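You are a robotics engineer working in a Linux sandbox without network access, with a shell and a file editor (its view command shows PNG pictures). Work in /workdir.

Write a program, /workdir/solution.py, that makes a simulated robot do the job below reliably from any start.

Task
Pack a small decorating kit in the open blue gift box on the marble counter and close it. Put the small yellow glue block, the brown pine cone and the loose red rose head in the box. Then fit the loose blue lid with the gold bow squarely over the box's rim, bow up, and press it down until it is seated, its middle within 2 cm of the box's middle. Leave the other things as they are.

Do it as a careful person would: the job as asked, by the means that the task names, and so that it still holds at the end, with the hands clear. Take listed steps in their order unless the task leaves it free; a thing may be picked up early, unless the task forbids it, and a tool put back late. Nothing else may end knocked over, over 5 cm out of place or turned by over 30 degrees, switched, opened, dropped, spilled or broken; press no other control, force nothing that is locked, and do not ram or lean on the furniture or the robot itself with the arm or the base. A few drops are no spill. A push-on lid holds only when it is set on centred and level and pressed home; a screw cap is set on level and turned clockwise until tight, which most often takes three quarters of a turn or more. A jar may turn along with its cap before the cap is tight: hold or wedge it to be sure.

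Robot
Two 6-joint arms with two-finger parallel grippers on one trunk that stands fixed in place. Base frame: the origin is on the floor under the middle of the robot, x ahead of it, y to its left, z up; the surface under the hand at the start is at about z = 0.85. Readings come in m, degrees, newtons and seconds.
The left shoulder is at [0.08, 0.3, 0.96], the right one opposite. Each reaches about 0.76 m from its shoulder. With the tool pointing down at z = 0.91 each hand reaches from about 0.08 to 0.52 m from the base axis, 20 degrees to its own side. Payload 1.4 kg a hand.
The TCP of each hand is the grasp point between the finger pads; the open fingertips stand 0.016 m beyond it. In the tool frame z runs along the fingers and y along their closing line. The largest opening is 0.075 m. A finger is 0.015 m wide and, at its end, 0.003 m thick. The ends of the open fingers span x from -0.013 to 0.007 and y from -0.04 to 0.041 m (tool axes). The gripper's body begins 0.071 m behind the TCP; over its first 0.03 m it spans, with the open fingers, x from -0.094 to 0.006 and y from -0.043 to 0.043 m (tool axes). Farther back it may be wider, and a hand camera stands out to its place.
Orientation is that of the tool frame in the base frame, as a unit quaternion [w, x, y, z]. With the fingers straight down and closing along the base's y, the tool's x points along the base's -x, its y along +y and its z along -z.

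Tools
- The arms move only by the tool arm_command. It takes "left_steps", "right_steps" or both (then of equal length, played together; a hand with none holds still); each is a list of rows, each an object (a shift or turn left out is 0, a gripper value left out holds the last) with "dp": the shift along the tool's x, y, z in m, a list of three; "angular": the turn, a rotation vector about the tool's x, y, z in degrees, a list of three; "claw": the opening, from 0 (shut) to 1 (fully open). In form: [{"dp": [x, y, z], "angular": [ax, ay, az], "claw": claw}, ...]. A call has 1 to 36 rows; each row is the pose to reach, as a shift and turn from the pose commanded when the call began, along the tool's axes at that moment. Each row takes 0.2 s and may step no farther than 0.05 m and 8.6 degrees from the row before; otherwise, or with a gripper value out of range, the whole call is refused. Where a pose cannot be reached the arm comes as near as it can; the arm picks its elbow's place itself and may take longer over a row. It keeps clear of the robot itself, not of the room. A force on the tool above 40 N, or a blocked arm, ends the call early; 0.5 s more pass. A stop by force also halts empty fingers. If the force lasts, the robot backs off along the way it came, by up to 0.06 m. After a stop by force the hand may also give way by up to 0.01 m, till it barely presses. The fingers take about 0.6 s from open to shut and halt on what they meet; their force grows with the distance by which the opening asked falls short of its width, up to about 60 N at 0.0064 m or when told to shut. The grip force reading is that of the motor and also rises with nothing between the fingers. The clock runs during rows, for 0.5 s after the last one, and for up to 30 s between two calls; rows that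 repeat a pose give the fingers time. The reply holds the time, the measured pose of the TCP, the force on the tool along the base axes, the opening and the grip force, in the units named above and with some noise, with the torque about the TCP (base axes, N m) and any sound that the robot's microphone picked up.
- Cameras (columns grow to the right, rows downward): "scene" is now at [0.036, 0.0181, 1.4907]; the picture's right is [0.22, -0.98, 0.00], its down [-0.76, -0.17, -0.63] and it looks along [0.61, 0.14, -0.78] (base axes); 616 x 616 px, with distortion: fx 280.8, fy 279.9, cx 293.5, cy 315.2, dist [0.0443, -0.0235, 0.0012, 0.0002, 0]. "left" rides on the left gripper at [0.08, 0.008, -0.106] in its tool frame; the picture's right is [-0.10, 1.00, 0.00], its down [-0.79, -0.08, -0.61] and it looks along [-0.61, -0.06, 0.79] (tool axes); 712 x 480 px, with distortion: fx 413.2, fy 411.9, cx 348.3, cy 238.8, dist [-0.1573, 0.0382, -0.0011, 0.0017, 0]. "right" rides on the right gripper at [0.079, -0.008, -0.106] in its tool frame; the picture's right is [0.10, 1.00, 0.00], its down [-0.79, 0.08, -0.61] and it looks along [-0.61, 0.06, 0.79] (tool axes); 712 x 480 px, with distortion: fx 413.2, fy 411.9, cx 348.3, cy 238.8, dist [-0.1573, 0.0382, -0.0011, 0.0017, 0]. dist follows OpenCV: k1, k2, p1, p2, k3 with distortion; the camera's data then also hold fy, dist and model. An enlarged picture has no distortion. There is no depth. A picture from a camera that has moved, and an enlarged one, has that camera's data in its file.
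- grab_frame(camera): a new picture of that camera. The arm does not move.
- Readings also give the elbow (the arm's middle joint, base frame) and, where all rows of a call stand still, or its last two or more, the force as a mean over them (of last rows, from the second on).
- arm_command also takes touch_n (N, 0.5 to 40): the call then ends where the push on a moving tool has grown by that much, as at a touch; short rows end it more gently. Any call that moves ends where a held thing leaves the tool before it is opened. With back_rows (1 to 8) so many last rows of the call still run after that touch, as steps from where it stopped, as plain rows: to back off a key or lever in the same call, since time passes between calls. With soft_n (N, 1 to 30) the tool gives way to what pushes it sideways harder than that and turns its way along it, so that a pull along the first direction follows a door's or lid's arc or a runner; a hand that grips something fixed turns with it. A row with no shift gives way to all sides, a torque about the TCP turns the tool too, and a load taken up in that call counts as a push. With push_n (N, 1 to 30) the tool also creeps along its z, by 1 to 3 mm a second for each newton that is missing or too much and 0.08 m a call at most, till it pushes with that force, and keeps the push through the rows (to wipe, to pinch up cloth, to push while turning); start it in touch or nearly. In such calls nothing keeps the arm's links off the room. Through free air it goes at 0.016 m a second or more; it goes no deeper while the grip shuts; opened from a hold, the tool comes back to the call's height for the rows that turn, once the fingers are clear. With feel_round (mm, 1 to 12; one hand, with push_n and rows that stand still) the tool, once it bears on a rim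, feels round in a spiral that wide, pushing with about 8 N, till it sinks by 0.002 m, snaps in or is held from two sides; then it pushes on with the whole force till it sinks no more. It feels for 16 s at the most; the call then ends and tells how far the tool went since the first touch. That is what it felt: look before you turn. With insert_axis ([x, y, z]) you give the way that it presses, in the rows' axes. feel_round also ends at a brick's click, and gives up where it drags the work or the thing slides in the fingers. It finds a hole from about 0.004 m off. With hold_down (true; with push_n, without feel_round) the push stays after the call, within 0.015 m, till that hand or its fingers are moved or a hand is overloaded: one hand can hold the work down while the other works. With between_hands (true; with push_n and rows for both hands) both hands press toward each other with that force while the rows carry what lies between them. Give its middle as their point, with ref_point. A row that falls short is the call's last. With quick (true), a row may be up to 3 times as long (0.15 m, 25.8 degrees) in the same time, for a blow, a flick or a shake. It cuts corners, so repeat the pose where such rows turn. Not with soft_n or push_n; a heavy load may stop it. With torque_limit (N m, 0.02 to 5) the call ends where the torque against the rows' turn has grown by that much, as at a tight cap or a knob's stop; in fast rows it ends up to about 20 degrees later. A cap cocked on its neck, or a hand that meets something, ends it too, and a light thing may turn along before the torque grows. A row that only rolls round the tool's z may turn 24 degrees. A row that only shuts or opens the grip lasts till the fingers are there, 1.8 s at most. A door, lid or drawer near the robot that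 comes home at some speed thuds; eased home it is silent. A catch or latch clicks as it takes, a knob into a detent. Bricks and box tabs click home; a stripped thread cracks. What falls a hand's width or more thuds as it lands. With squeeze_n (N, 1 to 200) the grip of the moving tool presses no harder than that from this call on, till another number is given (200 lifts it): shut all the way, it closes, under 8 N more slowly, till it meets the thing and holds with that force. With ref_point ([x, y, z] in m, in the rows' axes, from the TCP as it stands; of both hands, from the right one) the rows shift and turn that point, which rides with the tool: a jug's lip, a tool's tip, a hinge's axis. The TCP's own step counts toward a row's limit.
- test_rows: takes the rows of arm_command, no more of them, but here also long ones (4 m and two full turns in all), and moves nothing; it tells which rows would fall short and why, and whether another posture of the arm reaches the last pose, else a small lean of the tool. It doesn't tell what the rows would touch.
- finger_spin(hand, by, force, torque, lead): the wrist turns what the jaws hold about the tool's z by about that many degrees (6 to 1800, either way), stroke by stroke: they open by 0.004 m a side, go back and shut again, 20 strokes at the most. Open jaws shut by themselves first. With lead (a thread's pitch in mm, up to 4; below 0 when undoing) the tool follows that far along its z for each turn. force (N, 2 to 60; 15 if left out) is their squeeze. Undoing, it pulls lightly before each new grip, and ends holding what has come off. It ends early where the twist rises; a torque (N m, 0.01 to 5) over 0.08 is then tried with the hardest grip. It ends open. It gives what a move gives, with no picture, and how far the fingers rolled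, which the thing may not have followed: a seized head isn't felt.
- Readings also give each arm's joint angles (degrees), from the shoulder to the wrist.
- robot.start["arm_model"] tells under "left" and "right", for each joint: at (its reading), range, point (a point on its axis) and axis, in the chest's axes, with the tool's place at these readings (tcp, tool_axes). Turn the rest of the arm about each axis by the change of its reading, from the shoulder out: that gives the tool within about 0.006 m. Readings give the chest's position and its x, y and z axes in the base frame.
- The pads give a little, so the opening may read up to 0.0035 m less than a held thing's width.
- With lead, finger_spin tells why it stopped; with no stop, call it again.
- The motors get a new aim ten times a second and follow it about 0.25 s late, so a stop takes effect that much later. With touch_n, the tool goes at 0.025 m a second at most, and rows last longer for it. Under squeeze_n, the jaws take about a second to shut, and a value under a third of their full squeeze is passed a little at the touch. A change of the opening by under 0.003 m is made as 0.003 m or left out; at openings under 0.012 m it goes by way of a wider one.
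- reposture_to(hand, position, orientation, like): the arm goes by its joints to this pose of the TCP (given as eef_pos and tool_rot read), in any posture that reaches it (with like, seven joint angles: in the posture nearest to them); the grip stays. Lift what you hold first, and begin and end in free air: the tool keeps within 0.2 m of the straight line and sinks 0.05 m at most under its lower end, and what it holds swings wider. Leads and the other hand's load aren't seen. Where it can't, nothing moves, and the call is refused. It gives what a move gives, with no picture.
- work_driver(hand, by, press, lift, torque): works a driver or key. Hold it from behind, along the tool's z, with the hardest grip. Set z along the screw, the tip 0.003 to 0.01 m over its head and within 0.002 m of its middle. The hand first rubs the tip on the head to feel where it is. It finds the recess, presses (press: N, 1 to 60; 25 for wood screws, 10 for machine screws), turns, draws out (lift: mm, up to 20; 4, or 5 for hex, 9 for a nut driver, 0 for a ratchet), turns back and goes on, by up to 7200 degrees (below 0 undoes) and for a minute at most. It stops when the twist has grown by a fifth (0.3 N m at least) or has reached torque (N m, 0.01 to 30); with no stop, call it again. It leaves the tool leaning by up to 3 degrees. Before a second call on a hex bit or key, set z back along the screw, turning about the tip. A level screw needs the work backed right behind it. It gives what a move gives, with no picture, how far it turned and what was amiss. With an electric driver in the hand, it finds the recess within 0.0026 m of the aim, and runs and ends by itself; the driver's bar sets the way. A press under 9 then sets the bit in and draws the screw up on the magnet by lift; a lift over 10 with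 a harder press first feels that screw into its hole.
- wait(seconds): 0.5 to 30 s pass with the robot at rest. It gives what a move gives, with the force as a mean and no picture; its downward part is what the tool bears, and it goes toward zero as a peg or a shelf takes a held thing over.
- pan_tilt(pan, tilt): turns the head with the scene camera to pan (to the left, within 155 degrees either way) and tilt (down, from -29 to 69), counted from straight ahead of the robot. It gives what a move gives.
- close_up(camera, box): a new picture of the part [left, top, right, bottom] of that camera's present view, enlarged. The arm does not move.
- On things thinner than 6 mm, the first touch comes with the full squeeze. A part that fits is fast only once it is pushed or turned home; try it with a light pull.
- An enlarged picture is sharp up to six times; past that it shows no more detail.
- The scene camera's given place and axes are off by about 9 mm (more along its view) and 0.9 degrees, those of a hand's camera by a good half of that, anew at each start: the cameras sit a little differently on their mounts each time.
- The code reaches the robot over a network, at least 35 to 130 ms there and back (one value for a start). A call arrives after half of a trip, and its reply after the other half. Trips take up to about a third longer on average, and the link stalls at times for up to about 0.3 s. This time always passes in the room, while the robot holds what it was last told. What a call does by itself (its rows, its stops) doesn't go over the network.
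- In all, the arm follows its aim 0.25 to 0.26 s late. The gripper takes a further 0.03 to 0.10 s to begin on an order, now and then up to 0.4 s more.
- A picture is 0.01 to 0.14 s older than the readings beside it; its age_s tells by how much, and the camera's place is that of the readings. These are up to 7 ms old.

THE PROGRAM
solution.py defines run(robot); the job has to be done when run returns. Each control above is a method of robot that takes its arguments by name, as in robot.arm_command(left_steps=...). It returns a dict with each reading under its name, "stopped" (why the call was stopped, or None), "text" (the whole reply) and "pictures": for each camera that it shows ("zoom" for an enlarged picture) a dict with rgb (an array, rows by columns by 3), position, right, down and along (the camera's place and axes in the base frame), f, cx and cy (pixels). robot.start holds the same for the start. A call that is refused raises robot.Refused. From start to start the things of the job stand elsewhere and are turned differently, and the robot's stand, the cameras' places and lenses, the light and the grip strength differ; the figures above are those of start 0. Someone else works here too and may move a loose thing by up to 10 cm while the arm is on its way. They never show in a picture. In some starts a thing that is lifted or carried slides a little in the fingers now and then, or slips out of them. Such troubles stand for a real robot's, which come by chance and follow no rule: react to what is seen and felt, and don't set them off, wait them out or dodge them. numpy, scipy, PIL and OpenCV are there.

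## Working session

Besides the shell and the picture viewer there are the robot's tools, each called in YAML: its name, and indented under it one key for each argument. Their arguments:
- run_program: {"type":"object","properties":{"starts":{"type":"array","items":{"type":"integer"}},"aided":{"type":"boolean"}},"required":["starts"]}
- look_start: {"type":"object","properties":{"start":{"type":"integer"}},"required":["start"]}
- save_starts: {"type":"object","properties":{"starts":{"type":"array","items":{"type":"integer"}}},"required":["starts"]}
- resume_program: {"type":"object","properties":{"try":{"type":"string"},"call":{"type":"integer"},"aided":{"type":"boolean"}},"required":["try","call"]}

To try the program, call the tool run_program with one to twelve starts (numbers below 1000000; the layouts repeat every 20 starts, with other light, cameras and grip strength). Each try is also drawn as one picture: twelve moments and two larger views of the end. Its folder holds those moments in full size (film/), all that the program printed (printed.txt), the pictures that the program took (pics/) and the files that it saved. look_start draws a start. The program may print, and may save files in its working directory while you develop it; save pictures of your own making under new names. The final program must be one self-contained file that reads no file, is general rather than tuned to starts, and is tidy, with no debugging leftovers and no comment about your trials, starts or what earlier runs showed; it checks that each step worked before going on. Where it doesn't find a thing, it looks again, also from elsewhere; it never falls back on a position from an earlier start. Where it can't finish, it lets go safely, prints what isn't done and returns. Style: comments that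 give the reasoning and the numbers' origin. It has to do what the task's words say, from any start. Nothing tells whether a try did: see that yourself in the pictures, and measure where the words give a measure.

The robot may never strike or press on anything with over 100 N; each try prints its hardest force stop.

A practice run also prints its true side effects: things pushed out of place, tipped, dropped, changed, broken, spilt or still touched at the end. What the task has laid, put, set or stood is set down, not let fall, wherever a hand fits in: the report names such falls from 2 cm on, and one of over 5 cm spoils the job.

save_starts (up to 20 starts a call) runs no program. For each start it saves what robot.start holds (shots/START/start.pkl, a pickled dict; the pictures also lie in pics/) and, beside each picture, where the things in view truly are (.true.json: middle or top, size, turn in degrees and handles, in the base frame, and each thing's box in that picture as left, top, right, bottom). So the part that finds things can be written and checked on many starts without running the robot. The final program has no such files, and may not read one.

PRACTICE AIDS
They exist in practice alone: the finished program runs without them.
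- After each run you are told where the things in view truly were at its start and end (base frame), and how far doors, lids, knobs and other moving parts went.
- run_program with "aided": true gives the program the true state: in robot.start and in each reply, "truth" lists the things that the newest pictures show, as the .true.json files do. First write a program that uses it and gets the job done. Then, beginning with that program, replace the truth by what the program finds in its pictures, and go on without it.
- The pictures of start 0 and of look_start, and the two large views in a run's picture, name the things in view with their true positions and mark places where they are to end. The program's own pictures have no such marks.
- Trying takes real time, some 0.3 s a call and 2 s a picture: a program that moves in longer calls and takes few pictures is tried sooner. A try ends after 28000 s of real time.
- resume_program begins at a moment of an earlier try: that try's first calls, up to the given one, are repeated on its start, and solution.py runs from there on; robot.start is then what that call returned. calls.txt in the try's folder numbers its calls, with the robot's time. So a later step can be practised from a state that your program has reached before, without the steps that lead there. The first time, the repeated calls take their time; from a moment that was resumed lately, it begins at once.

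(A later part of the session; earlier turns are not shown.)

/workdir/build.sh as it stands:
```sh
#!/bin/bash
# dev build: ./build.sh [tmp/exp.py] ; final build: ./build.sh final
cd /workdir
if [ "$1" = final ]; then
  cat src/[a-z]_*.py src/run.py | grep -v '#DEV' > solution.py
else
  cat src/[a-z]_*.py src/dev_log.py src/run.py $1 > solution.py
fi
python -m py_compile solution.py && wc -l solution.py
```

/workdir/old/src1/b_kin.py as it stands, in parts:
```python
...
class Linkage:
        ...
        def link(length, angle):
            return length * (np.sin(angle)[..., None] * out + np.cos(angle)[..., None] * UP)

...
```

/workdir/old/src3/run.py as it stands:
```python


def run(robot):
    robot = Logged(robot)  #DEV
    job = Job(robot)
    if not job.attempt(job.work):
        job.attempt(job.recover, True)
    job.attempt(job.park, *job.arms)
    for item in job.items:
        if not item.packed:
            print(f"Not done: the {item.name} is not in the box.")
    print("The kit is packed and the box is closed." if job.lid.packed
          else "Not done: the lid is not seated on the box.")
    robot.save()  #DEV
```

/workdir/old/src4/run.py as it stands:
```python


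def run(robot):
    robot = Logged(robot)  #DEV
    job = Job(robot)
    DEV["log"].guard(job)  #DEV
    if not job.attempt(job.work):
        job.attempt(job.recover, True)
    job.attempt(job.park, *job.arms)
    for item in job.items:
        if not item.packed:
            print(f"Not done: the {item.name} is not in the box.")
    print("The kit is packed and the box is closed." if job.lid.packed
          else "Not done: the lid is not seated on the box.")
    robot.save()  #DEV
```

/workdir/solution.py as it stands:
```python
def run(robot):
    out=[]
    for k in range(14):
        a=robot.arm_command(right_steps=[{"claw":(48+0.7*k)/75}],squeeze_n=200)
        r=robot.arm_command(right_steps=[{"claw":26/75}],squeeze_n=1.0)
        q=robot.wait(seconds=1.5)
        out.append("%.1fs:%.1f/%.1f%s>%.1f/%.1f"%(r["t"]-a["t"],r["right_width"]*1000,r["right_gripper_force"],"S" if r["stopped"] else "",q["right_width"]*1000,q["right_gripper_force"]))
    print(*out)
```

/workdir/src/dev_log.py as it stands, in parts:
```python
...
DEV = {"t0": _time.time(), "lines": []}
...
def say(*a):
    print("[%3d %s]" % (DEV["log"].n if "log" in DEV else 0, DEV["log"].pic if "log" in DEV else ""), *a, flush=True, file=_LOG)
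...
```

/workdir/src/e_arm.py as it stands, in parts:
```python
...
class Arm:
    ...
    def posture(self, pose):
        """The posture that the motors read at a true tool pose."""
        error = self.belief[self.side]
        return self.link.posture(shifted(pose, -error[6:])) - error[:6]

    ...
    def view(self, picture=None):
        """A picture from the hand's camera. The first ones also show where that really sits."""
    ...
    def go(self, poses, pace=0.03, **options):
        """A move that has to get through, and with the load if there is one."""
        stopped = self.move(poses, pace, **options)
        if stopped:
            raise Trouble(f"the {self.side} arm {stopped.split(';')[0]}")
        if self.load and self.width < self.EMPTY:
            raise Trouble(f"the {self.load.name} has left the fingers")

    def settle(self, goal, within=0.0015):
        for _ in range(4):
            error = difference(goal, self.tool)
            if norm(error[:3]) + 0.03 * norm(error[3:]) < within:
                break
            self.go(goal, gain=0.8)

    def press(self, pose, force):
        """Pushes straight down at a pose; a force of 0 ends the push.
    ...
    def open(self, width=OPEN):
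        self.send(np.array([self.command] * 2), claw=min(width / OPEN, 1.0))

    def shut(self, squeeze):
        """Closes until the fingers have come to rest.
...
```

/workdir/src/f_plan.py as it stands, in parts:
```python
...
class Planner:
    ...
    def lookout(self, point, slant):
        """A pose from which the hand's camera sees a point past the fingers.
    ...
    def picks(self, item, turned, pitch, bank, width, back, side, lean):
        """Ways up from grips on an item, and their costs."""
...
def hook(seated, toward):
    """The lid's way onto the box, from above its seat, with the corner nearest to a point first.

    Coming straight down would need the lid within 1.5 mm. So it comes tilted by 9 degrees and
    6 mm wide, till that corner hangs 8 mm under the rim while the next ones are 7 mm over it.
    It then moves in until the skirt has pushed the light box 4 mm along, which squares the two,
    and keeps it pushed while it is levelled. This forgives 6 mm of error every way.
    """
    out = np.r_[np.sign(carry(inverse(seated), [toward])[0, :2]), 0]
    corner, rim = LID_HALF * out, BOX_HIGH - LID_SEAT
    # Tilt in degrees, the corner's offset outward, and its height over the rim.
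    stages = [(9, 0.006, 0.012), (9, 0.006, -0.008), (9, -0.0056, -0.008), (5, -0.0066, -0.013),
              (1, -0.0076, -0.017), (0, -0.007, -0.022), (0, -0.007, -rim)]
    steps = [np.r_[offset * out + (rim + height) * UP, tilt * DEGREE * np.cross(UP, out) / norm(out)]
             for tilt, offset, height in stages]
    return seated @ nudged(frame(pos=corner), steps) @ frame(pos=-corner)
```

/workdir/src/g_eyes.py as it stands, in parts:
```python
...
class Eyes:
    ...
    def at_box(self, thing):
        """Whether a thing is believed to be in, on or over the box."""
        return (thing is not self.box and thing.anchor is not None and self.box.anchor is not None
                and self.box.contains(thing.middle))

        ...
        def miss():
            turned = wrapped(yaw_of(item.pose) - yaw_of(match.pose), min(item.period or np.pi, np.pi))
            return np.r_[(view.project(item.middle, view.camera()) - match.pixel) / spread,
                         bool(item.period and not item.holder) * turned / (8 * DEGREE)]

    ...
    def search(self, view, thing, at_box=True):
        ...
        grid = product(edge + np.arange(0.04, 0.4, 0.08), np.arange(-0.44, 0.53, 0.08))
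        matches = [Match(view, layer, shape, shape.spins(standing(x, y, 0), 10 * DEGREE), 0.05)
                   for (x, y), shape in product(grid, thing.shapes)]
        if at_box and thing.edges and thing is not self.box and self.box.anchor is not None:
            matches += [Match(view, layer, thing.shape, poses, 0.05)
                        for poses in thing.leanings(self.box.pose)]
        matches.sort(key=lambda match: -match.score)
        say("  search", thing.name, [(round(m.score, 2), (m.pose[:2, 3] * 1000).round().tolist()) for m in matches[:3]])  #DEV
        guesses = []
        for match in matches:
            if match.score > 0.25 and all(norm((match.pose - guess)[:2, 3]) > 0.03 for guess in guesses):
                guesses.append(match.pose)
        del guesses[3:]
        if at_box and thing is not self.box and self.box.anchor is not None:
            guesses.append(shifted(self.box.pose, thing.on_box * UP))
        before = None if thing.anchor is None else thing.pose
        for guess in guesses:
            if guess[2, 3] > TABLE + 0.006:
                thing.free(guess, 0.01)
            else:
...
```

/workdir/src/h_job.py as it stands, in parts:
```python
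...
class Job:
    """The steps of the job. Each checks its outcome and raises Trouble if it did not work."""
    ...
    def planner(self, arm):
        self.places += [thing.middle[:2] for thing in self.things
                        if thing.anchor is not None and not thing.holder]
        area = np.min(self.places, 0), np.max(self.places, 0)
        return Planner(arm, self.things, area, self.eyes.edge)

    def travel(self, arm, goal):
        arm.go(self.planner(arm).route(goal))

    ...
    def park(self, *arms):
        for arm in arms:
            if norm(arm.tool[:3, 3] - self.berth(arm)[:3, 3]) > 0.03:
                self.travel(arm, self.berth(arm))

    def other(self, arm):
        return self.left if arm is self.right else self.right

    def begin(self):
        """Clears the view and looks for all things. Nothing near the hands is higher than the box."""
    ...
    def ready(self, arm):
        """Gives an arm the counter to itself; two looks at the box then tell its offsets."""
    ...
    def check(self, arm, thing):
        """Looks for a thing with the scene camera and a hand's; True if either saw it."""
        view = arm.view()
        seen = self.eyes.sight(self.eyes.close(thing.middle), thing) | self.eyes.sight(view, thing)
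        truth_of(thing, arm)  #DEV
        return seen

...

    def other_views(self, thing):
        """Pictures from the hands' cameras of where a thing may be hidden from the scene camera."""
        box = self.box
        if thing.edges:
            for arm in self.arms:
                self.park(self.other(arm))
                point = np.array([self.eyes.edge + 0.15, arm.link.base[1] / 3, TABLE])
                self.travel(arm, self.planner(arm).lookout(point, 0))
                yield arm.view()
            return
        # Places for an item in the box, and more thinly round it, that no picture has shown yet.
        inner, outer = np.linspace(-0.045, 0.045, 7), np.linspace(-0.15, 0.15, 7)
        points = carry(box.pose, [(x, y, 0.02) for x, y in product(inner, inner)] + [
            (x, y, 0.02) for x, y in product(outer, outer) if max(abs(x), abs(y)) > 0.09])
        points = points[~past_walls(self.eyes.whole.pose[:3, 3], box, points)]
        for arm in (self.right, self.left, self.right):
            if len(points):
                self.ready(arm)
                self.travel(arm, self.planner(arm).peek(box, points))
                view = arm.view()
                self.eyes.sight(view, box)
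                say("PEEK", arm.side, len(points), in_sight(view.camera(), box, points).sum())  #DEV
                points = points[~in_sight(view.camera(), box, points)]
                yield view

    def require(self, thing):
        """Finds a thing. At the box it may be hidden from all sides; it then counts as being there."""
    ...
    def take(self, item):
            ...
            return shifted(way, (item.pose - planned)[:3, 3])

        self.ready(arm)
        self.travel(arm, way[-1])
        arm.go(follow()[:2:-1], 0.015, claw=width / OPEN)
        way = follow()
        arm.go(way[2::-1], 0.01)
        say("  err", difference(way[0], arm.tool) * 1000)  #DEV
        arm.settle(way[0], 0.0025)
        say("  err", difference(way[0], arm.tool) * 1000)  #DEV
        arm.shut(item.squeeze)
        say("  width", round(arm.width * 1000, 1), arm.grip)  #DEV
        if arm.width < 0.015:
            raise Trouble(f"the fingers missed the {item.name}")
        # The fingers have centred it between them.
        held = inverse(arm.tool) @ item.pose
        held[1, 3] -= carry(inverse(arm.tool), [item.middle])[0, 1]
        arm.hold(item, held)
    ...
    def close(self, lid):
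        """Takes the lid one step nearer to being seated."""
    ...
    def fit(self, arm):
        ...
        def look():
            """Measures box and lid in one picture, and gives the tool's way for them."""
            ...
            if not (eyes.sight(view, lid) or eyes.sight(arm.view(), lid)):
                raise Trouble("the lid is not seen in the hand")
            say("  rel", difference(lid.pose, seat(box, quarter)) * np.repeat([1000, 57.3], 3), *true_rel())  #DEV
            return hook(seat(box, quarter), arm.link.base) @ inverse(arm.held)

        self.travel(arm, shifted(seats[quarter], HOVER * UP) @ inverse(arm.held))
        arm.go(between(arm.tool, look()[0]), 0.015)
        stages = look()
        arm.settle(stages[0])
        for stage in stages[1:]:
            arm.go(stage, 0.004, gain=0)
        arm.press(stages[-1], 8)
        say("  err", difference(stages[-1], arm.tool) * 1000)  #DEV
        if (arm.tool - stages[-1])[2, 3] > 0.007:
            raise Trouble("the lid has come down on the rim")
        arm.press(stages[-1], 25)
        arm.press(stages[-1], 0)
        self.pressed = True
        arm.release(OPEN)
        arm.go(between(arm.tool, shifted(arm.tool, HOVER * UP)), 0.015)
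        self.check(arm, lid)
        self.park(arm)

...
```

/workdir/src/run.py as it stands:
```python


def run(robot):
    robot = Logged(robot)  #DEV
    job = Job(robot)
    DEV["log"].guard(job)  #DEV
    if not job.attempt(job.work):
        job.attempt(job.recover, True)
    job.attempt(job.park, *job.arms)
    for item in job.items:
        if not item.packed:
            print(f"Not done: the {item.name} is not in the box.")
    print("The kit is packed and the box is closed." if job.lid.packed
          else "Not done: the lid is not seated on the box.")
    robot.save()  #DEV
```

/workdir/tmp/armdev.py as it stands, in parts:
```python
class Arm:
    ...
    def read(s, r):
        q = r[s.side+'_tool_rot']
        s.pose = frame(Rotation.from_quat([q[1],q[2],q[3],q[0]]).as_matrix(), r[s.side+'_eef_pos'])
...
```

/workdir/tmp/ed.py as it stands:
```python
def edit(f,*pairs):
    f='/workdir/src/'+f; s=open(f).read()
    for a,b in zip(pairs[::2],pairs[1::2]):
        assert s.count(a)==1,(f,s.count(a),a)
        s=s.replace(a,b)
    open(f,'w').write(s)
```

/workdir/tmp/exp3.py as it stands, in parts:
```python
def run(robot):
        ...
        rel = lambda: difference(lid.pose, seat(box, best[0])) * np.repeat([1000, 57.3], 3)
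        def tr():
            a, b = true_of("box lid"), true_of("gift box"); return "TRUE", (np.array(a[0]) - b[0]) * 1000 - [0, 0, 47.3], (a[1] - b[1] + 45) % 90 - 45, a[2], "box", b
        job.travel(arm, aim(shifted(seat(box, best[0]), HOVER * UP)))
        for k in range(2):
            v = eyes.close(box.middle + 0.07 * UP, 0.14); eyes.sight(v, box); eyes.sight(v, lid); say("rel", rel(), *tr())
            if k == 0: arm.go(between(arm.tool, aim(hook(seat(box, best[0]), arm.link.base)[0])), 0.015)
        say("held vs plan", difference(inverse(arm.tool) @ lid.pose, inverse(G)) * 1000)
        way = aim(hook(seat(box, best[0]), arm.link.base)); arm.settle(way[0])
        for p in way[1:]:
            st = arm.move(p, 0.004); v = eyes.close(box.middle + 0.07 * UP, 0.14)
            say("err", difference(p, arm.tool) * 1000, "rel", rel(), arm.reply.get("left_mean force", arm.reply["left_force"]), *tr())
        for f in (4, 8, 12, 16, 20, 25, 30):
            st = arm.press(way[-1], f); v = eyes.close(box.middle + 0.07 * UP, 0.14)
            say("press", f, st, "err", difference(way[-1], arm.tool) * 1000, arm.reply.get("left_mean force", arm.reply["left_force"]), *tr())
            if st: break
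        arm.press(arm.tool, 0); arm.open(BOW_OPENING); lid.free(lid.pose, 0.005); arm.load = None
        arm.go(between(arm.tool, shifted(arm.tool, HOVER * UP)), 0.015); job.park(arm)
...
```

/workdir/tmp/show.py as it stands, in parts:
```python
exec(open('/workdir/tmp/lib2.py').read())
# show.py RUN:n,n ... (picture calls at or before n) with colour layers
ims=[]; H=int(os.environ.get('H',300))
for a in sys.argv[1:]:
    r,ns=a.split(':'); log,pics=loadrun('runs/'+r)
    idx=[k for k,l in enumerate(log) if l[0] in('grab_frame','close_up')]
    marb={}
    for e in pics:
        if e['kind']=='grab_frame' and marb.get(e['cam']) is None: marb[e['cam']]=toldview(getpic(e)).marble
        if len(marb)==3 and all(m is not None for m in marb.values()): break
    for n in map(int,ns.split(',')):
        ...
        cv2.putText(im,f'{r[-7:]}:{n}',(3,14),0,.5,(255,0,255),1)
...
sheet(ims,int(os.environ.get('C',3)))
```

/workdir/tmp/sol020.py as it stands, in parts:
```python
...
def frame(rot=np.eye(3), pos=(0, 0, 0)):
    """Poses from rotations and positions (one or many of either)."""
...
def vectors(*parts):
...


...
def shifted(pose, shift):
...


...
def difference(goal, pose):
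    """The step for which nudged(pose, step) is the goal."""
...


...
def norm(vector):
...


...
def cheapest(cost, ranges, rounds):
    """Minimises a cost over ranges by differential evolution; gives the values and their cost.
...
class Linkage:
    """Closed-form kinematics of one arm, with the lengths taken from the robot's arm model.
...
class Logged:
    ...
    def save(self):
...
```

```bash
cd /workdir && cat > tmp/t41.py <<'EOF'
# true lid-vs-box through the hook: corner heights over the rim and offsets (box axes)
import pickle,sys,numpy as np
log=pickle.load(open(f'/workdir/runs/{sys.argv[1]}/log.pkl','rb')); T={}
for k,(n,kw,r) in enumerate(log):
    for t in r.get('truth') or []: T[t['name']]=t
    if int(sys.argv[2])<=k<=int(sys.argv[3]) and n=='arm_command':
        a,b=T['box lid'],T['gift box']; h='left' if 'left_steps' in kw else 'right'
        print(k,len(kw[h+'_steps']),'lid-box',np.round((np.array(a['centre'])-b['centre'])*1000-[0,0,48.5],1),'tilt',a['tilt'],'foot',a['foot_top_z'][0],'yaw',(a['yaw']-b['yaw']+45)%90-45,'box',b['centre'],b['yaw'],b['tilt'],'F',r[h+'_force'],'eef',r[h+'_eef_pos'])
EOF
python tmp/t41.py 020_start29 144 178 | cut -c1-190; H=420 C=3 python tmp/show.py 020_start29:146,148,163
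```

```text
144 36 lid-box [-1.  34.  60.5] tilt 5 foot 0.974 yaw 19.0 box [0.555, -0.068, 0.898] -84.0 0 F [-5.7, 2.4, -0.6] eef [0.549, -0.0404, 1.0369]
145 11 lid-box [ 3.   0.  48.5] tilt 1 foot 0.967 yaw 3.0 box [0.555, -0.068, 0.898] -84.0 0 F [-10.4, 5.7, -3.3] eef [0.5526, -0.0761, 1.023]
147 5 lid-box [-10.    8.   45.5] tilt 8 foot 0.953 yaw 0.0 box [0.555, -0.068, 0.898] -84.0 0 F [5.9, -3.0, -0.1] eef [0.5391, -0.0636, 1.0219]
149 3 lid-box [-8.  10.  46.5] tilt 9 foot 0.952 yaw -1.0 box [0.555, -0.068, 0.898] -84.0 0 F [2.3, -1.7, -1.0] eef [0.5408, -0.0605, 1.0223]
150 3 lid-box [-6.   9.  54.5] tilt 9 foot 0.959 yaw -1.0 box [0.555, -0.068, 0.898] -84.0 0 F [1.7, -0.6, -1.0] eef [0.5412, -0.063, 1.0305]
151 3 lid-box [-9.  11.  47.5] tilt 9 foot 0.953 yaw 0.0 box [0.555, -0.068, 0.898] -84.0 0 F [4.2, -2.8, -0.3] eef [0.5385, -0.0619, 1.0239]
152 3 lid-box [-9.  11.  47.5] tilt 9 foot 0.954 yaw 0.0 box [0.555, -0.068, 0.898] -84.0 0 F [-1.9, 1.1, -1.5] eef [0.5388, -0.0614, 1.0235]
153 9 lid-box [-6.   9.  38.5] tilt 10 foot 0.942 yaw -1.0 box [0.555, -0.068, 0.898] -84.0 0 F [-3.1, 0.7, -0.3] eef [0.541, -0.0634, 1.0135]
154 9 lid-box [ 8.   1.  42.5] tilt 10 foot 0.946 yaw 0.0 box [0.555, -0.068, 0.898] -84.0 0 F [-6.2, 3.8, -2.3] eef [0.5545, -0.0727, 1.0182]
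155 11 lid-box [14.  -3.  37.5] tilt 7 foot 0.946 yaw 0.0 box [0.555, -0.068, 0.898] -84.0 0 F [-4.8, 1.6, -0.1] eef [0.5612, -0.0776, 1.0125]
156 13 lid-box [16.  -6.  27.5] tilt 3 foot 0.943 yaw 0.0 box [0.555, -0.068, 0.898] -84.0 0 F [-2.2, 1.3, 1.1] eef [0.5648, -0.082, 1.0024]
157 12 lid-box [17.  -7.  26.5] tilt 3 foot 0.942 yaw 0.0 box [0.555, -0.068, 0.898] -84.0 0 F [2.0, -0.4, 3.9] eef [0.5656, -0.0831, 1.0013]
158 13 lid-box [18.  -8.  27.5] tilt 4 foot 0.941 yaw -1.0 box [0.555, -0.068, 0.898] -84.0 0 F [2.7, -0.5, 3.6] eef [0.5664, -0.0844, 1.0011]
159 7 lid-box [18.  -7.  26.5] tilt 3 foot 0.941 yaw 0.0 box [0.555, -0.069, 0.898] -84.0 0 F [0.1, 1.1, 11.7] eef [0.5666, -0.0835, 0.9966]
160 3 lid-box [18.  -7.  26.5] tilt 3 foot 0.941 yaw 0.0 box [0.555, -0.069, 0.898] -84.0 0 F [-0.8, 0.3, 11.7] eef [0.5666, -0.0835, 0.9967]
161 21 lid-box [-16.  -15.  153.5] tilt 9 foot 1.059 yaw 0.0 box [0.555, -0.069, 0.898] -84.0 0 F [-1.7, 2.1, -3.5] eef [0.5307, -0.0903, 1.1308]
162 8 lid-box [ 3.   1.  53.5] tilt 0 foot 0.974 yaw 0.0 box [0.555, -0.069, 0.898] -84.0 0 F [1.8, -1.0, 2.7] eef [0.5554, -0.0734, 1.0287]
164 5 lid-box [-7.  10.  53.5] tilt 9 foot 0.96 yaw 0.0 box [0.555, -0.069, 0.898] -84.0 0 F [5.5, -3.4, 0.0] eef [0.5417, -0.0623, 1.03]
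166 3 lid-box [-8.  10.  52.5] tilt 9 foot 0.958 yaw -1.0 box [0.555, -0.069, 0.898] -84.0 0 F [5.2, -2.7, 0.7] eef [0.54, -0.0642, 1.0288]
167 3 lid-box [-7.  10.  52.5] tilt 9 foot 0.958 yaw 0.0 box [0.555, -0.069, 0.898] -84.0 0 F [5.6, -2.6, 0.2] eef [0.541, -0.062, 1.0288]
168 3 lid-box [-9.  10.  49.5] tilt 9 foot 0.955 yaw -1.0 box [0.555, -0.069, 0.898] -84.0 0 F [6.1, -2.3, 0.5] eef [0.5399, -0.0621, 1.0255]
169 3 lid-box [-7.  11.  50.5] tilt 9 foot 0.956 yaw 0.0 box [0.555, -0.069, 0.898] -84.0 0 F [-1.2, -0.9, -2.8] eef [0.5397, -0.063, 1.0266]
170 10 lid-box [-8.  11.  34.5] tilt 9 foot 0.94 yaw -1.0 box [0.555, -0.069, 0.898] -84.0 0 F [0.4, -0.2, 0.1] eef [0.5407, -0.0617, 1.0097]
171 9 lid-box [-3.   3.  34.5] tilt 9 foot 0.94 yaw 0.0 box [0.562, -0.07, 0.898] -85.0 0 F [-6.7, 3.9, -2.4] eef [0.5511, -0.0723, 1.0096]
172 9 lid-box [-1.   2.  25.5] tilt 5 foot 0.938 yaw 0.0 box [0.564, -0.072, 0.898] -84.0 0 F [-6.3, 3.8, -0.8] eef [0.5565, -0.0767, 1.0011]
173 9 lid-box [ 1.   0.  14.5] tilt 1 foot 0.933 yaw 0.0 box [0.566, -0.073, 0.898] -84.0 0 F [-5.0, 3.2, -1.5] eef [0.5614, -0.081, 0.9892]
174 7 lid-box [ 1.   0.  10.5] tilt 1 foot 0.93 yaw 0.0 box [0.566, -0.073, 0.898] -84.0 0 F [-2.6, 1.7, 0.0] eef [0.5618, -0.0815, 0.9854]
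175 7 lid-box [0.  1.  3.5] tilt 0 foot 0.924 yaw 0.0 box [0.566, -0.073, 0.898] -84.0 0 F [-1.0, 0.7, 0.8] eef [0.5612, -0.0803, 0.9782]
176 7 lid-box [ 0.   1.  -0.5] tilt 0 foot 0.92 yaw 0.0 box [0.566, -0.073, 0.898] -84.0 0 F [-2.6, 2.0, 7.8] eef [0.5614, -0.079, 0.9703]
177 10 lid-box [-1.   1.   1.5] tilt 1 foot 0.92 yaw 0.0 box [0.567, -0.074, 0.898] -84.0 0 F [-11.6, 5.5, -1.4] eef [0.5613, -0.0807, 0.9745]
178 5 lid-box [0.  0.  1.5] tilt 1 foot 0.921 yaw 0.0 box [0.566, -0.073, 0.898] -84.0 0 F [-5.9, 3.4, 0.4] eef [0.5617, -0.0806, 0.9748]
```

```bash
cd /workdir && cat > tmp/t42.py <<'EOF'
# joint-level command and lag for calls a..b
exec(open('/workdir/tmp/lib2.py').read())
def track(run,side):
    log=pickle.load(open(f'/workdir/runs/{run}/log.pkl','rb')); link=Linkage(log[0][2],side)
    rd=lambda r:frame(Rotation.from_quat(np.roll(r[side+'_tool_rot'],-1)).as_matrix(),r[side+'_eef_pos'])
    cmd=rd(log[0][2]); out=[]; prev=cmd
    for k,(n,kw,r) in enumerate(log):
        if n=='arm_command' and side+'_steps' in kw:
            rows=kw[side+'_steps']
            cs=np.array([cmd@frame(Rotation.from_rotvec(np.radians(x.get('angular',[0,0,0]))).as_matrix(),x.get('dp',[0,0,0])) for x in rows])
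            out.append(dict(k=k,cmds=link.posture(np.r_[[cmd],cs]),q0=link.posture(prev),q=link.posture(rd(r)),stopped=r['stopped'],z=(rd(r)-cs[-1])[2,3],link=link,t=r['t']))
            cmd=rd(r) if r['stopped'] or 'out of reach' in r['text'] else cs[-1]; prev=rd(r)
    return out
if __name__=='__main__' and len(sys.argv)>3:
    np.set_printoptions(precision=2,suppress=True,linewidth=200,sign=' ',floatmode='fixed')
    for e in track(sys.argv[1],sys.argv[4] if len(sys.argv)>4 else 'left'):
        if int(sys.argv[2])<=e['k']<=int(sys.argv[3]):
            d=np.degrees
            print(e['k'],'dcmd',d(e['cmds'][-1]-e['cmds'][0])[:4],'dq',d(e['q']-e['q0'])[:4],'lag',d(e['cmds'][-1]-e['q']),'z%.1f'%(e['z']*1000))
EOF
python tmp/t42.py 020_start29 145 176
```

```text
145 dcmd [ -1.14  13.24 -21.14  14.92] dq [ -1.21  12.92 -20.85  14.28] lag [-0.14  0.87 -1.32  0.88 -0.43 -0.27] z1.7
147 dcmd [  1.69 -12.59  26.11 -23.44] dq [  1.35 -10.81  24.52 -21.82] lag [ 0.20 -0.91  0.27 -0.74 -0.70 -0.37] z-9.9
149 dcmd [ 0.22 -0.31  0.26 -0.31] dq [ 0.42 -0.18  0.43 -0.47] lag [-0.01 -1.04  0.10 -0.57 -0.18 -0.19] z-11.6
150 dcmd [-0.36 -0.28 -0.96 -0.10] dq [-0.19 -0.13 -1.09  0.35] lag [-0.17 -1.19  0.22 -1.03  0.32  0.13] z-13.2
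151 dcmd [-0.05 -0.17  1.70 -0.39] dq [-0.10 -0.42  1.80 -0.89] lag [-0.12 -0.94  0.12 -0.52  0.15 -0.28] z-10.0
152 dcmd [ 0.29  1.30 -1.66  0.70] dq [ 0.07  0.02  0.05 -0.04] lag [ 0.10  0.34 -1.59  0.23 -0.33 -0.32] z-8.0
153 dcmd [-0.20  0.77  3.79 -4.53] dq [-0.01  0.75  1.65 -3.12] lag [-0.09  0.37  0.55 -1.19 -0.08  0.08] z4.1
154 dcmd [-0.49  3.94 -7.40  3.00] dq [-0.25  3.50 -6.20  1.75] lag [-0.34  0.81 -0.65  0.06  0.35  0.08] z4.0
155 dcmd [-0.29  4.12 -7.37  7.68] dq [-0.33  4.16 -8.35  7.88] lag [-0.30  0.77  0.32 -0.13  0.22 -0.28] z10.1
156 dcmd [-0.28  4.83 -8.83  8.36] dq [-0.32  4.49 -8.10  7.45] lag [-0.26  1.10 -0.40  0.78  0.48 -0.35] z11.3
157 dcmd [-0.04  0.95  0.12  0.99] dq [-0.02  0.58 -0.83  0.38] lag [-0.28  1.46  0.55  1.38  0.82 -0.39] z23.9
158 dcmd [ 0.00  0.00  0.81 -0.82] dq [-0.05 -0.06  0.56 -1.13] lag [-0.23  1.52  0.80  1.70  0.88 -0.49] z27.3
159 dcmd [ 0.18  3.39  2.23  6.30] dq [ 0.04  0.11  0.54 -0.31] lag [-0.09  4.80  2.49  8.30  3.42 -0.31] z90.8
160 dcmd [ 0.00  0.00  0.00  0.00] dq [ 0.03 -0.12  0.34 -0.42] lag [-0.11  4.93  2.15  8.72  3.49 -0.53] z90.9
161 dcmd [ -2.59 -12.50 -17.20   4.93] dq [ -2.59  -7.34 -13.59  13.28] lag [-0.12 -0.24 -1.47  0.36 -0.10  0.11] z-11.9
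162 dcmd [ 3.00  7.23  7.25 -1.95] dq [ 2.77  6.07  6.48 -1.73] lag [ 0.11  0.92 -0.70  0.15 -0.45 -0.09] z4.6
164 dcmd [  0.81 -13.65  27.16 -24.79] dq [  0.80 -12.01  26.47 -24.10] lag [ 0.13 -0.72 -0.02 -0.54 -0.66 -0.01] z-9.5
166 dcmd [-0.37 -0.13  0.43 -0.39] dq [-0.21  0.02  0.24 -0.19] lag [-0.03 -0.87  0.17 -0.74 -0.37 -0.30] z-10.1
167 dcmd [ 0.36 -0.13  0.45 -0.28] dq [ 0.16 -0.19  0.20  0.06] lag [ 0.17 -0.82  0.43 -1.08 -0.14  0.13] z-8.4
168 dcmd [-0.12  0.13  0.30 -0.33] dq [ 0.07  0.03  0.77 -0.81] lag [-0.02 -0.73 -0.04 -0.60 -0.18  0.07] z-9.6
169 dcmd [-0.24 -0.11 -0.96  0.70] dq [-0.19 -0.16  0.09 -0.13] lag [-0.07 -0.68 -1.09  0.23 -0.03 -0.29] z-14.3
170 dcmd [ 0.36  1.94  4.09 -4.46] dq [ 0.21  0.66  2.76 -3.27] lag [ 0.08  0.61  0.24 -0.96 -0.36  0.12] z4.7
171 dcmd [-0.76  3.91 -7.34  2.98] dq [-0.41  3.61 -5.76  1.99] lag [-0.28  0.91 -1.34  0.03  0.51  0.08] z-0.1
172 dcmd [-0.29  4.05 -7.26  7.63] dq [-0.28  3.92 -7.34  7.29] lag [-0.29  1.05 -1.26  0.37  0.64 -0.51] z3.2
173 dcmd [-0.28  4.73 -8.65  8.27] dq [-0.34  4.93 -8.79  8.23] lag [-0.23  0.85 -1.12  0.41  0.56 -0.42] z2.5
174 dcmd [-0.04  0.94 -0.82  0.98] dq [-0.10  0.50 -0.40  0.41] lag [-0.16  1.28 -1.53  0.98  0.41 -0.36] z5.6
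175 dcmd [ 0.06  0.02  1.75 -0.80] dq [ 0.05  0.23  0.76 -0.24] lag [-0.16  1.07 -0.54  0.41  0.36 -0.19] z8.8
176 dcmd [ 0.12  3.38  2.24  6.35] dq [ 0.03  0.60  0.03  0.36] lag [-0.07  3.85  1.66  6.40  2.76  0.24] z68.9
```

```bash
cd /workdir && grep -h "pine cone" runs/020_start32/log.txt | sed -n 1,34p | cut -c1-190; L=1 H=300 C=3 python tmp/show.py 020_start32:53,56,57
```

```text
[ 11 sz]   search pine cone [(0.87, [667.0, -241.0]), (0.86, [668.0, -240.0]), (0.85, [673.0, -243.0])]
[ 12 sz]   match pine cone Cone 0.015 0.87 1.0 [ 0.  -1.3]
[ 12 sz]   match pine cone Cone 0.06 0.87 1.0 [ 0.  -1.3]
[ 12 sz]   match pine cone LyingCone 0.015 0.8 1.0 [ 4.2 -3.7]
[ 12 sz]   match pine cone LyingCone 0.06 0.8 1.0 [ 4.2 -3.7]
[ 12 sz]   saw pine cone [ 667.3 -242.7  850. ] 0.0 moved [ 0.  -1.3  0. ] miss [-0.  0.  0.]
[ 49 sz]   match pine cone Cone 0.015 0.0 0.0 [0. 0.]
[ 49 sz]   match pine cone Cone 0.11 0.0 0.0 [0. 0.]
[ 49 sz]   match pine cone LyingCone 0.015 0.0 0.0 [0. 0.]
[ 49 sz]   match pine cone LyingCone 0.11 0.0 0.0 [0. 0.]
[ 51 sz]   match pine cone Cone 0.015 0.87 1.0 [ 0. -0.]
[ 51 sz]   match pine cone Cone 0.11 0.87 1.0 [ 0. -0.]
[ 51 sz]   match pine cone LyingCone 0.015 0.79 1.0 [ 4.2 -2.2]
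[ 51 sz]   match pine cone LyingCone 0.11 0.79 1.0 [ 4.2 -2.2]
[ 51 sz]   saw pine cone [ 678.5 -241.8  850. ] 0.0 moved [ 0. -0.  0.] miss [-0.  0.  0.]
[ 51 sz] PICK pine cone Cone right cost 2.0 11.3 width 75 tilt 42
[ 54 sz]   match pine cone Cone 0.015 0.61 0.75 [-5.6  2.2]
[ 54 sz]   match pine cone Cone 0.11 0.61 0.75 [-5.6  2.2]
[ 54 sz]   match pine cone LyingCone 0.015 0.69 0.82 [-2.1  1.8]
[ 54 sz]   match pine cone LyingCone 0.11 0.69 0.82 [-2.1  1.8]
[ 54 sz]   saw pine cone [ 678.1 -241.6  850. ] 0.0 moved [-0.4  0.2  0. ] miss [ 0.3 -1.   0. ]
[ 54 sz]   match pine cone Cone 0.015 0.1 0.15 [-12.8  -3.6]
[ 54 sz]   match pine cone Cone 0.11 0.1 0.15 [-12.8  -3.6]
[ 54 sz]   match pine cone LyingCone 0.015 0.16 0.3 [24.3 -5.6]
[ 54 sz]   match pine cone LyingCone 0.11 0.16 0.3 [24.3 -5.6]
[ 54 sz]     TRUE pine cone ([0.665, -0.242, 0.878], -101.0, 0, [0.85, 0.906]) est-true [13.1  0.4  0. ]
[ 57 sz]   match pine cone Cone 0.015 0.03 0.04 [7.4 2.8]
[ 57 sz]   match pine cone Cone 0.11 0.03 0.04 [7.4 2.8]
[ 57 sz]   match pine cone LyingCone 0.015 0.03 0.05 [8.3 1.7]
[ 57 sz]   match pine cone LyingCone 0.11 0.03 0.05 [8.3 1.7]
[ 57 sz]   match pine cone Cone 0.015 0.64 1.0 [-12.   -4.2]
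[ 57 sz]   match pine cone Cone 0.11 0.64 1.0 [-12.   -4.2]
[ 57 sz]   match pine cone LyingCone 0.015 0.66 1.0 [-1.6 -3.2]
[ 57 sz]   match pine cone LyingCone 0.11 0.66 1.0 [-1.6 -3.2]
```

View /workdir/tmp/m.png

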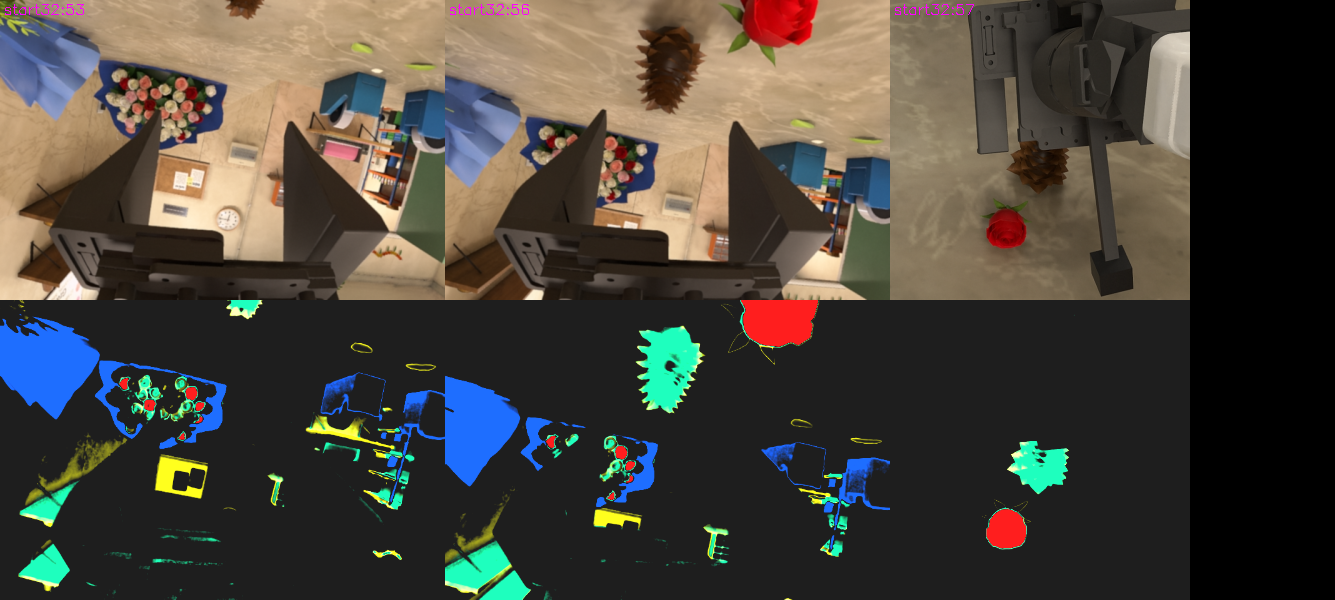

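```bash
cd /workdir && python - <<'EOF'
exec(open('/workdir/tmp/ed.py').read())
edit('g_eyes.py',
'''        guesses = []
        for match in matches:
            if match.score > 0.25 and all(norm((match.pose - guess)[:2, 3]) > 0.03 for guess in guesses):
''','''        # A small thing is a blur in the whole picture, so even a poor match is worth a closer look.
        guesses = []
        for match in matches:
            if match.score > 0.05 and all(norm((match.pose - old)[:2, 3]) > 0.03 for old in guesses):
''')
s=open('src/h_job.py').read()
a=s.index('    def other_views'); b=s.index('        # Places for an item in the box')
s=s[:a]+'''    def other_views(self, thing):
        """More pictures to search for a thing: enlarged ones, then those of the hands' cameras."""
        spots = vectors(self.eyes.edge + 0.15, [0.2, 0, -0.2], TABLE)
        for spot in spots:
            yield self.eyes.close(spot, 0.2)
        if not thing.edges:
            yield from self.peeks()
        if thing.edges or not self.eyes.at_box(thing):
            for arm, spot in zip(self.arms, spots[::2]):
                self.park(self.other(arm))
                self.travel(arm, self.planner(arm).lookout(spot * [1, 0.6, 1], 0))
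                yield arm.view()

    def peeks(self):
        """Pictures of what the box's walls hide from the scene camera."""
        box = self.box
'''+s[b:]
open('src/h_job.py','w').write(s)
edit('h_job.py',
'''        arm.settle(way[0], 0.0025)
''','''        arm.settle(way[0])
''',
'''        arm.settle(stages[0])
        for stage in stages[1:]:
            arm.go(stage, 0.004, gain=0)
''','''        arm.settle(stages[0])
        arm.go(stages[1], 0.004, gain=0)
        say("  err", difference(stages[1], arm.tool) * 1000)  #DEV
        arm.settle(stages[1], 0.005)       # the corner has to be under the rim before it moves in
        for stage in stages[2:]:
            arm.go(stage, 0.004, gain=0)
            say("  err", difference(stage, arm.tool) * 1000)  #DEV
''')
edit('e_arm.py',
'''    def settle(self, goal, within=0.0015):
        for _ in range(4):
''','''    def settle(self, goal, within=0.003):
        """Makes up for a miss. The lead that frees a sticking joint would spoil later moves."""
        bias = self.bias
        for _ in range(4):
''','''            self.go(goal, gain=0.8)
''','''            self.go(goal, gain=0.8)
        self.bias = bias
''')
edit('f_plan.py','hangs 8 mm under the rim while the next ones are 7 mm over it','hangs 10 mm under the rim while the next ones are 5 mm over it',
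'(9, 0.006, -0.008), (9, -0.0056, -0.008), (5, -0.0066, -0.013)','(9, 0.006, -0.01), (9, -0.0056, -0.01), (5, -0.0066, -0.014)')
EOF
cat > tmp/rose_test.py <<'EOF'

def run(robot):
    robot = Logged(robot); job = Job(robot); job.begin()
    arm, item = job.right, job.items[2]; job.ready(arm); out = []
    rnd = np.random.default_rng(1)
    for n in range(4):
        job.park(*job.arms) if n and not job.check(arm, item) else None
        job.require(item); pl = job.planner(arm); want = [0, 0.7, -0.7, 0.3][n]
        ranges = [(-1.9, 1.9), (-0.3, 0.95), (-item.bank, item.bank), (0.052, OPEN)] + pl.WAY_RANGES
        best, c = cheapest(lambda *v: pl.picks(item, *v)[1] + 10 * (v[0] - want) ** 2 + 20 * (v[2] - [0, .2, -.2, 0][n]) ** 2, ranges, 30)
        way = pl.picks(item, *best[:, None])[0][0]; planned = item.pose
        job.travel(arm, way[-1]); job.check(arm, item)
        arm.go(shifted(way, (item.pose - planned)[:3, 3])[:2:-1], 0.015, claw=best[3] / OPEN); job.check(arm, item)
        way = shifted(way, (item.pose - planned)[:3, 3])
        arm.go(way[2::-1], 0.01); arm.settle(way[0])
        for k in range(3):
            arm.shut(1.0); out.append("%.0f/%.0f" % (arm.width * 1000, arm.grip)); arm.open(best[3] - 0.0007 * k)
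        arm.go(way[1:], 0.015); arm.open()
    print(*out); robot.save()
EOF
./build.sh && cp solution.py tmp/sol031.py
```

```text
1926 solution.py
```

```bash
cd /workdir && ./build.sh tmp/rose_test.py
```

```text
1945 solution.py
```

run_program:
  starts: [15,22,8,4,26,33]
  aided: true

```text
start 15: the program ran to its end; ended at 181 s after 103 calls; force stops 0; side effects: none; picture: runs/031_start15/film.png
truly, at the start (base frame, m): glue block middle [0.475, -0.163, 0.861], turned 138.0 degrees; gift box middle [0.632, -0.056, 0.898], turned 0.0 degrees; pine cone middle [0.581, -0.2, 0.878], turned 54.0 degrees; rose head middle [0.449, -0.253, 0.867], turned -8.0 degrees; box lid middle [0.572, 0.167, 0.876], turned 129.0 degrees; fern bunch middle [0.57, -0.582, 0.894], turned -90.0 degrees; fallen leaf middle [0.689, 0.057, 0.852], turned -90.0 degrees; fallen leaf middle [0.74, 0.035, 0.852], turned -40.0 degrees
truly, at the end (base frame, m): glue block middle [0.475, -0.163, 0.861], turned 138.0 degrees; gift box middle [0.632, -0.056, 0.898], turned 0.0 degrees; pine cone middle [0.581, -0.2, 0.878], turned 54.0 degrees; rose head middle [0.444, -0.255, 0.867], turned 15.0 degrees; box lid middle [0.572, 0.167, 0.876], turned 129.0 degrees; fern bunch middle [0.57, -0.582, 0.894], turned -90.0 degrees; fallen leaf middle [0.689, 0.057, 0.852], turned -90.0 degrees; fallen leaf middle [0.74, 0.035, 0.852], turned -40.0 degrees; rose petal middle [0.672, 0.453, 0.852], turned -100.0 degrees
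truly, parts that move: blue small tape dispenser roll turns from 0 (shut) to 360 (open) degrees: -0 at the start, -0 to -0 on the way, -0 at the end; blue tape dispenser roll turns from 0 (shut) to 360 (open) degrees: -0 at the start, -0 to -0 on the way, -0 at the end
27/2 36/1 34/3 37/2 37/1 37/1 44/0 40/3 38/1 36/1 36/2 34/3

start 22: the program ran to its end; ended at 179 s after 106 calls; force stops 0; side effects: none; picture: runs/031_start22/film.png
truly, at the start (base frame, m): glue block middle [0.559, -0.182, 0.861], turned 152.0 degrees; gift box middle [0.485, 0.016, 0.898], turned -100.0 degrees; pine cone middle [0.623, -0.073, 0.878], turned -19.0 degrees; rose head middle [0.486, -0.205, 0.867], turned -35.0 degrees; box lid middle [0.594, 0.344, 0.876], turned 147.0 degrees; fern bunch middle [0.57, -0.532, 0.894], turned -90.0 degrees; fallen leaf middle [0.689, 0.107, 0.852], turned -90.0 degrees; fallen leaf middle [0.74, 0.085, 0.852], turned -40.0 degrees; dye pail middle [0.529, -0.687, 0.925], turned -90.0 degrees; fallen leaf middle [0.741, -0.009, 0.852], turned 60.0 degrees
truly, at the end (base frame, m): glue block middle [0.559, -0.182, 0.861], turned 152.0 degrees; gift box middle [0.485, 0.016, 0.898], turned -100.0 degrees; pine cone middle [0.623, -0.073, 0.878], turned -19.0 degrees; rose head middle [0.488, -0.225, 0.867], turned -44.0 degrees; box lid middle [0.594, 0.344, 0.876], turned 147.0 degrees; fern bunch middle [0.57, -0.532, 0.894], turned -90.0 degrees; fallen leaf middle [0.741, -0.009, 0.852], turned 60.0 degrees; fallen leaf middle [0.689, 0.107, 0.852], turned -90.0 degrees; rose petal middle [0.672, 0.503, 0.852], turned -100.0 degrees; fallen leaf middle [0.74, 0.085, 0.852], turned -40.0 degrees
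33/1 30/4 31/3 36/1 33/4 37/1 35/3 38/2 36/2 33/2 31/2 30/3

start 8: the program ran to its end; ended at 179 s after 104 calls; force stops 0; side effects: none; picture: runs/031_start8/film.png
truly, at the start (base frame, m): glue block middle [0.369, 0.007, 0.861], turned -39.0 degrees; gift box middle [0.581, 0.001, 0.898], turned 94.0 degrees; pine cone middle [0.605, -0.156, 0.878], turned -53.0 degrees; rose head middle [0.514, -0.202, 0.867], turned 159.0 degrees; box lid middle [0.488, 0.329, 0.876], turned 161.0 degrees; fern bunch middle [0.52, -0.532, 0.894], turned -90.0 degrees; fallen leaf middle [0.639, 0.107, 0.852], turned -90.0 degrees; fallen leaf middle [0.69, 0.085, 0.852], turned -40.0 degrees; tape dispenser middle [0.804, 0.278, 0.893], turned -86.0 degrees; blue tape dispenser roll middle [0.806, 0.255, 0.921], turned to -0.0 degrees (shut 0.0, open 360.0)
truly, at the end (base frame, m): glue block middle [0.369, 0.007, 0.861], turned -39.0 degrees; gift box middle [0.581, 0.001, 0.898], turned 94.0 degrees; pine cone middle [0.605, -0.156, 0.878], turned -53.0 degrees; rose head middle [0.504, -0.192, 0.867], turned 142.0 degrees; box lid middle [0.488, 0.329, 0.876], turned 161.0 degrees; fern bunch middle [0.52, -0.532, 0.894], turned -90.0 degrees; fallen leaf middle [0.639, 0.107, 0.852], turned -90.0 degrees; fallen leaf middle [0.69, 0.085, 0.852], turned -40.0 degrees; rose petal middle [0.622, 0.503, 0.852], turned -100.0 degrees
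truly, parts that move: blue tape dispenser roll turns from 0 (shut) to 360 (open) degrees: -0 at the start, -0 to -0 on the way, -0 at the end; blue small tape dispenser roll turns from 0 (shut) to 360 (open) degrees: -0 at the start, -0 to -0 on the way, -0 at the end
34/3 38/2 39/1 35/1 34/1 32/2 33/1 34/1 33/4 34/2 32/2 31/2

start 4: the program ran to its end; ended at 198 s after 109 calls; force stops 0; side effects: none; picture: runs/031_start4/film.png
truly, at the start (base frame, m): glue block middle [0.418, -0.082, 0.861], turned -52.0 degrees; gift box middle [0.482, 0.073, 0.898], turned 36.0 degrees; pine cone middle [0.539, -0.125, 0.878], turned 107.0 degrees; rose head middle [0.607, -0.204, 0.867], turned 18.0 degrees; box lid middle [0.48, 0.363, 0.876], turned -116.0 degrees; fern bunch middle [0.57, -0.532, 0.894], turned -90.0 degrees; dye pail middle [0.529, -0.687, 0.925], turned -90.0 degrees; rose petal middle [0.672, 0.503, 0.852], turned -100.0 degrees; fallen leaf middle [0.689, 0.107, 0.852], turned -90.0 degrees
truly, at the end (base frame, m): glue block middle [0.418, -0.082, 0.861], turned -52.0 degrees; gift box middle [0.482, 0.073, 0.898], turned 36.0 degrees; pine cone middle [0.539, -0.125, 0.878], turned 107.0 degrees; rose head middle [0.615, -0.197, 0.867], turned 31.0 degrees; box lid middle [0.48, 0.363, 0.876], turned -116.0 degrees; fallen leaf middle [0.741, -0.009, 0.852], turned 60.0 degrees; fern bunch middle [0.57, -0.532, 0.894], turned -90.0 degrees; fallen leaf middle [0.689, 0.107, 0.852], turned -90.0 degrees; fallen leaf middle [0.74, 0.085, 0.852], turned -40.0 degrees; rose petal middle [0.813, 0.066, 0.851], turned -30.0 degrees; rose petal middle [0.672, 0.503, 0.852], turned -100.0 degrees
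truly, parts that move: blue small tape dispenser roll turns from 0 (shut) to 360 (open) degrees: -0 at the start, -0 to -0 on the way, -0 at the end
29/2 30/1 28/2 30/4 33/2 35/15 30/5 31/3 32/3 29/3 32/1 31/2

start 26: the program ran to its end; ended at 191 s after 108 calls; force stops 0; side effects: none; picture: runs/031_start26/film.png
truly, at the start (base frame, m): glue block middle [0.54, -0.125, 0.861], turned -68.0 degrees; gift box middle [0.457, 0.101, 0.898], turned -119.0 degrees; pine cone middle [0.58, -0.192, 0.878], turned -79.0 degrees; rose head middle [0.397, -0.078, 0.867], turned -38.0 degrees; box lid middle [0.568, 0.289, 0.876], turned 176.0 degrees; fern bunch middle [0.52, -0.532, 0.894], turned -90.0 degrees; rose petal middle [0.622, 0.503, 0.852], turned -100.0 degrees; fallen leaf middle [0.639, 0.107, 0.852], turned -90.0 degrees; fallen leaf middle [0.69, 0.085, 0.852], turned -40.0 degrees; tape dispenser middle [0.804, 0.278, 0.893], turned -86.0 degrees; blue tape dispenser roll middle [0.806, 0.255, 0.921], turned to -0.0 degrees (shut 0.0, open 360.0); fallen leaf middle [0.691, -0.009, 0.852], turned 60.0 degrees; rose petal middle [0.763, 0.066, 0.851], turned -30.0 degrees
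truly, at the end (base frame, m): glue block middle [0.54, -0.125, 0.861], turned -68.0 degrees; gift box middle [0.457, 0.101, 0.898], turned -119.0 degrees; pine cone middle [0.58, -0.192, 0.878], turned -79.0 degrees; rose head middle [0.396, -0.09, 0.867], turned -46.0 degrees; box lid middle [0.568, 0.289, 0.876], turned 176.0 degrees; fallen leaf middle [0.691, -0.009, 0.852], turned 60.0 degrees; fallen leaf middle [0.639, 0.107, 0.852], turned -90.0 degrees; rose petal middle [0.622, 0.503, 0.852], turned -100.0 degrees; fallen leaf middle [0.69, 0.085, 0.852], turned -40.0 degrees
truly, parts that move: blue tape dispenser roll turns from 0 (shut) to 360 (open) degrees: -0 at the start, -0 to -0 on the way, -0 at the end
33/1 28/6 31/2 34/1 32/2 30/3 38/1 34/3 38/1 35/1 32/4 34/2

start 33: the program ran to its end; ended at 181 s after 105 calls; force stops 0; side effects: none; picture: runs/031_start33/film.png
truly, at the start (base frame, m): glue block middle [0.457, -0.194, 0.861], turned 151.0 degrees; gift box middle [0.469, -0.033, 0.898], turned 51.0 degrees; pine cone middle [0.604, -0.141, 0.878], turned -140.0 degrees; rose head middle [0.626, -0.215, 0.867], turned -130.0 degrees; box lid middle [0.581, 0.172, 0.876], turned -28.0 degrees; fern bunch middle [0.57, -0.582, 0.894], turned -90.0 degrees; fallen leaf middle [0.689, 0.057, 0.852], turned -90.0 degrees; fallen leaf middle [0.741, -0.059, 0.852], turned 60.0 degrees; fallen leaf middle [0.74, 0.035, 0.852], turned -40.0 degrees
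truly, at the end (base frame, m): glue block middle [0.457, -0.194, 0.861], turned 151.0 degrees; gift box middle [0.469, -0.033, 0.898], turned 51.0 degrees; pine cone middle [0.604, -0.141, 0.878], turned -140.0 degrees; rose head middle [0.638, -0.236, 0.867], turned -122.0 degrees; box lid middle [0.581, 0.172, 0.876], turned -28.0 degrees; fallen leaf middle [0.741, -0.059, 0.852], turned 60.0 degrees; fern bunch middle [0.57, -0.582, 0.894], turned -90.0 degrees; fallen leaf middle [0.689, 0.057, 0.852], turned -90.0 degrees; fallen leaf middle [0.74, 0.035, 0.852], turned -40.0 degrees; rose petal middle [0.813, 0.016, 0.851], turned -30.0 degrees; rose petal middle [0.416, -0.613, 0.851], turned 110.0 degrees; rose petal middle [0.672, 0.453, 0.852], turned -100.0 degrees
truly, parts that move: blue small tape dispenser roll turns from 0 (shut) to 360 (open) degrees: -0 at the start, -0 to -0 on the way, -0 at the end
34/1 34/2 33/2 35/1 35/1 34/1 38/1 38/1 37/0 34/2 34/1 36/1
```

```bash
cd /workdir && ./build.sh && cp solution.py tmp/sol032.py
```

```text
1926 solution.py
```

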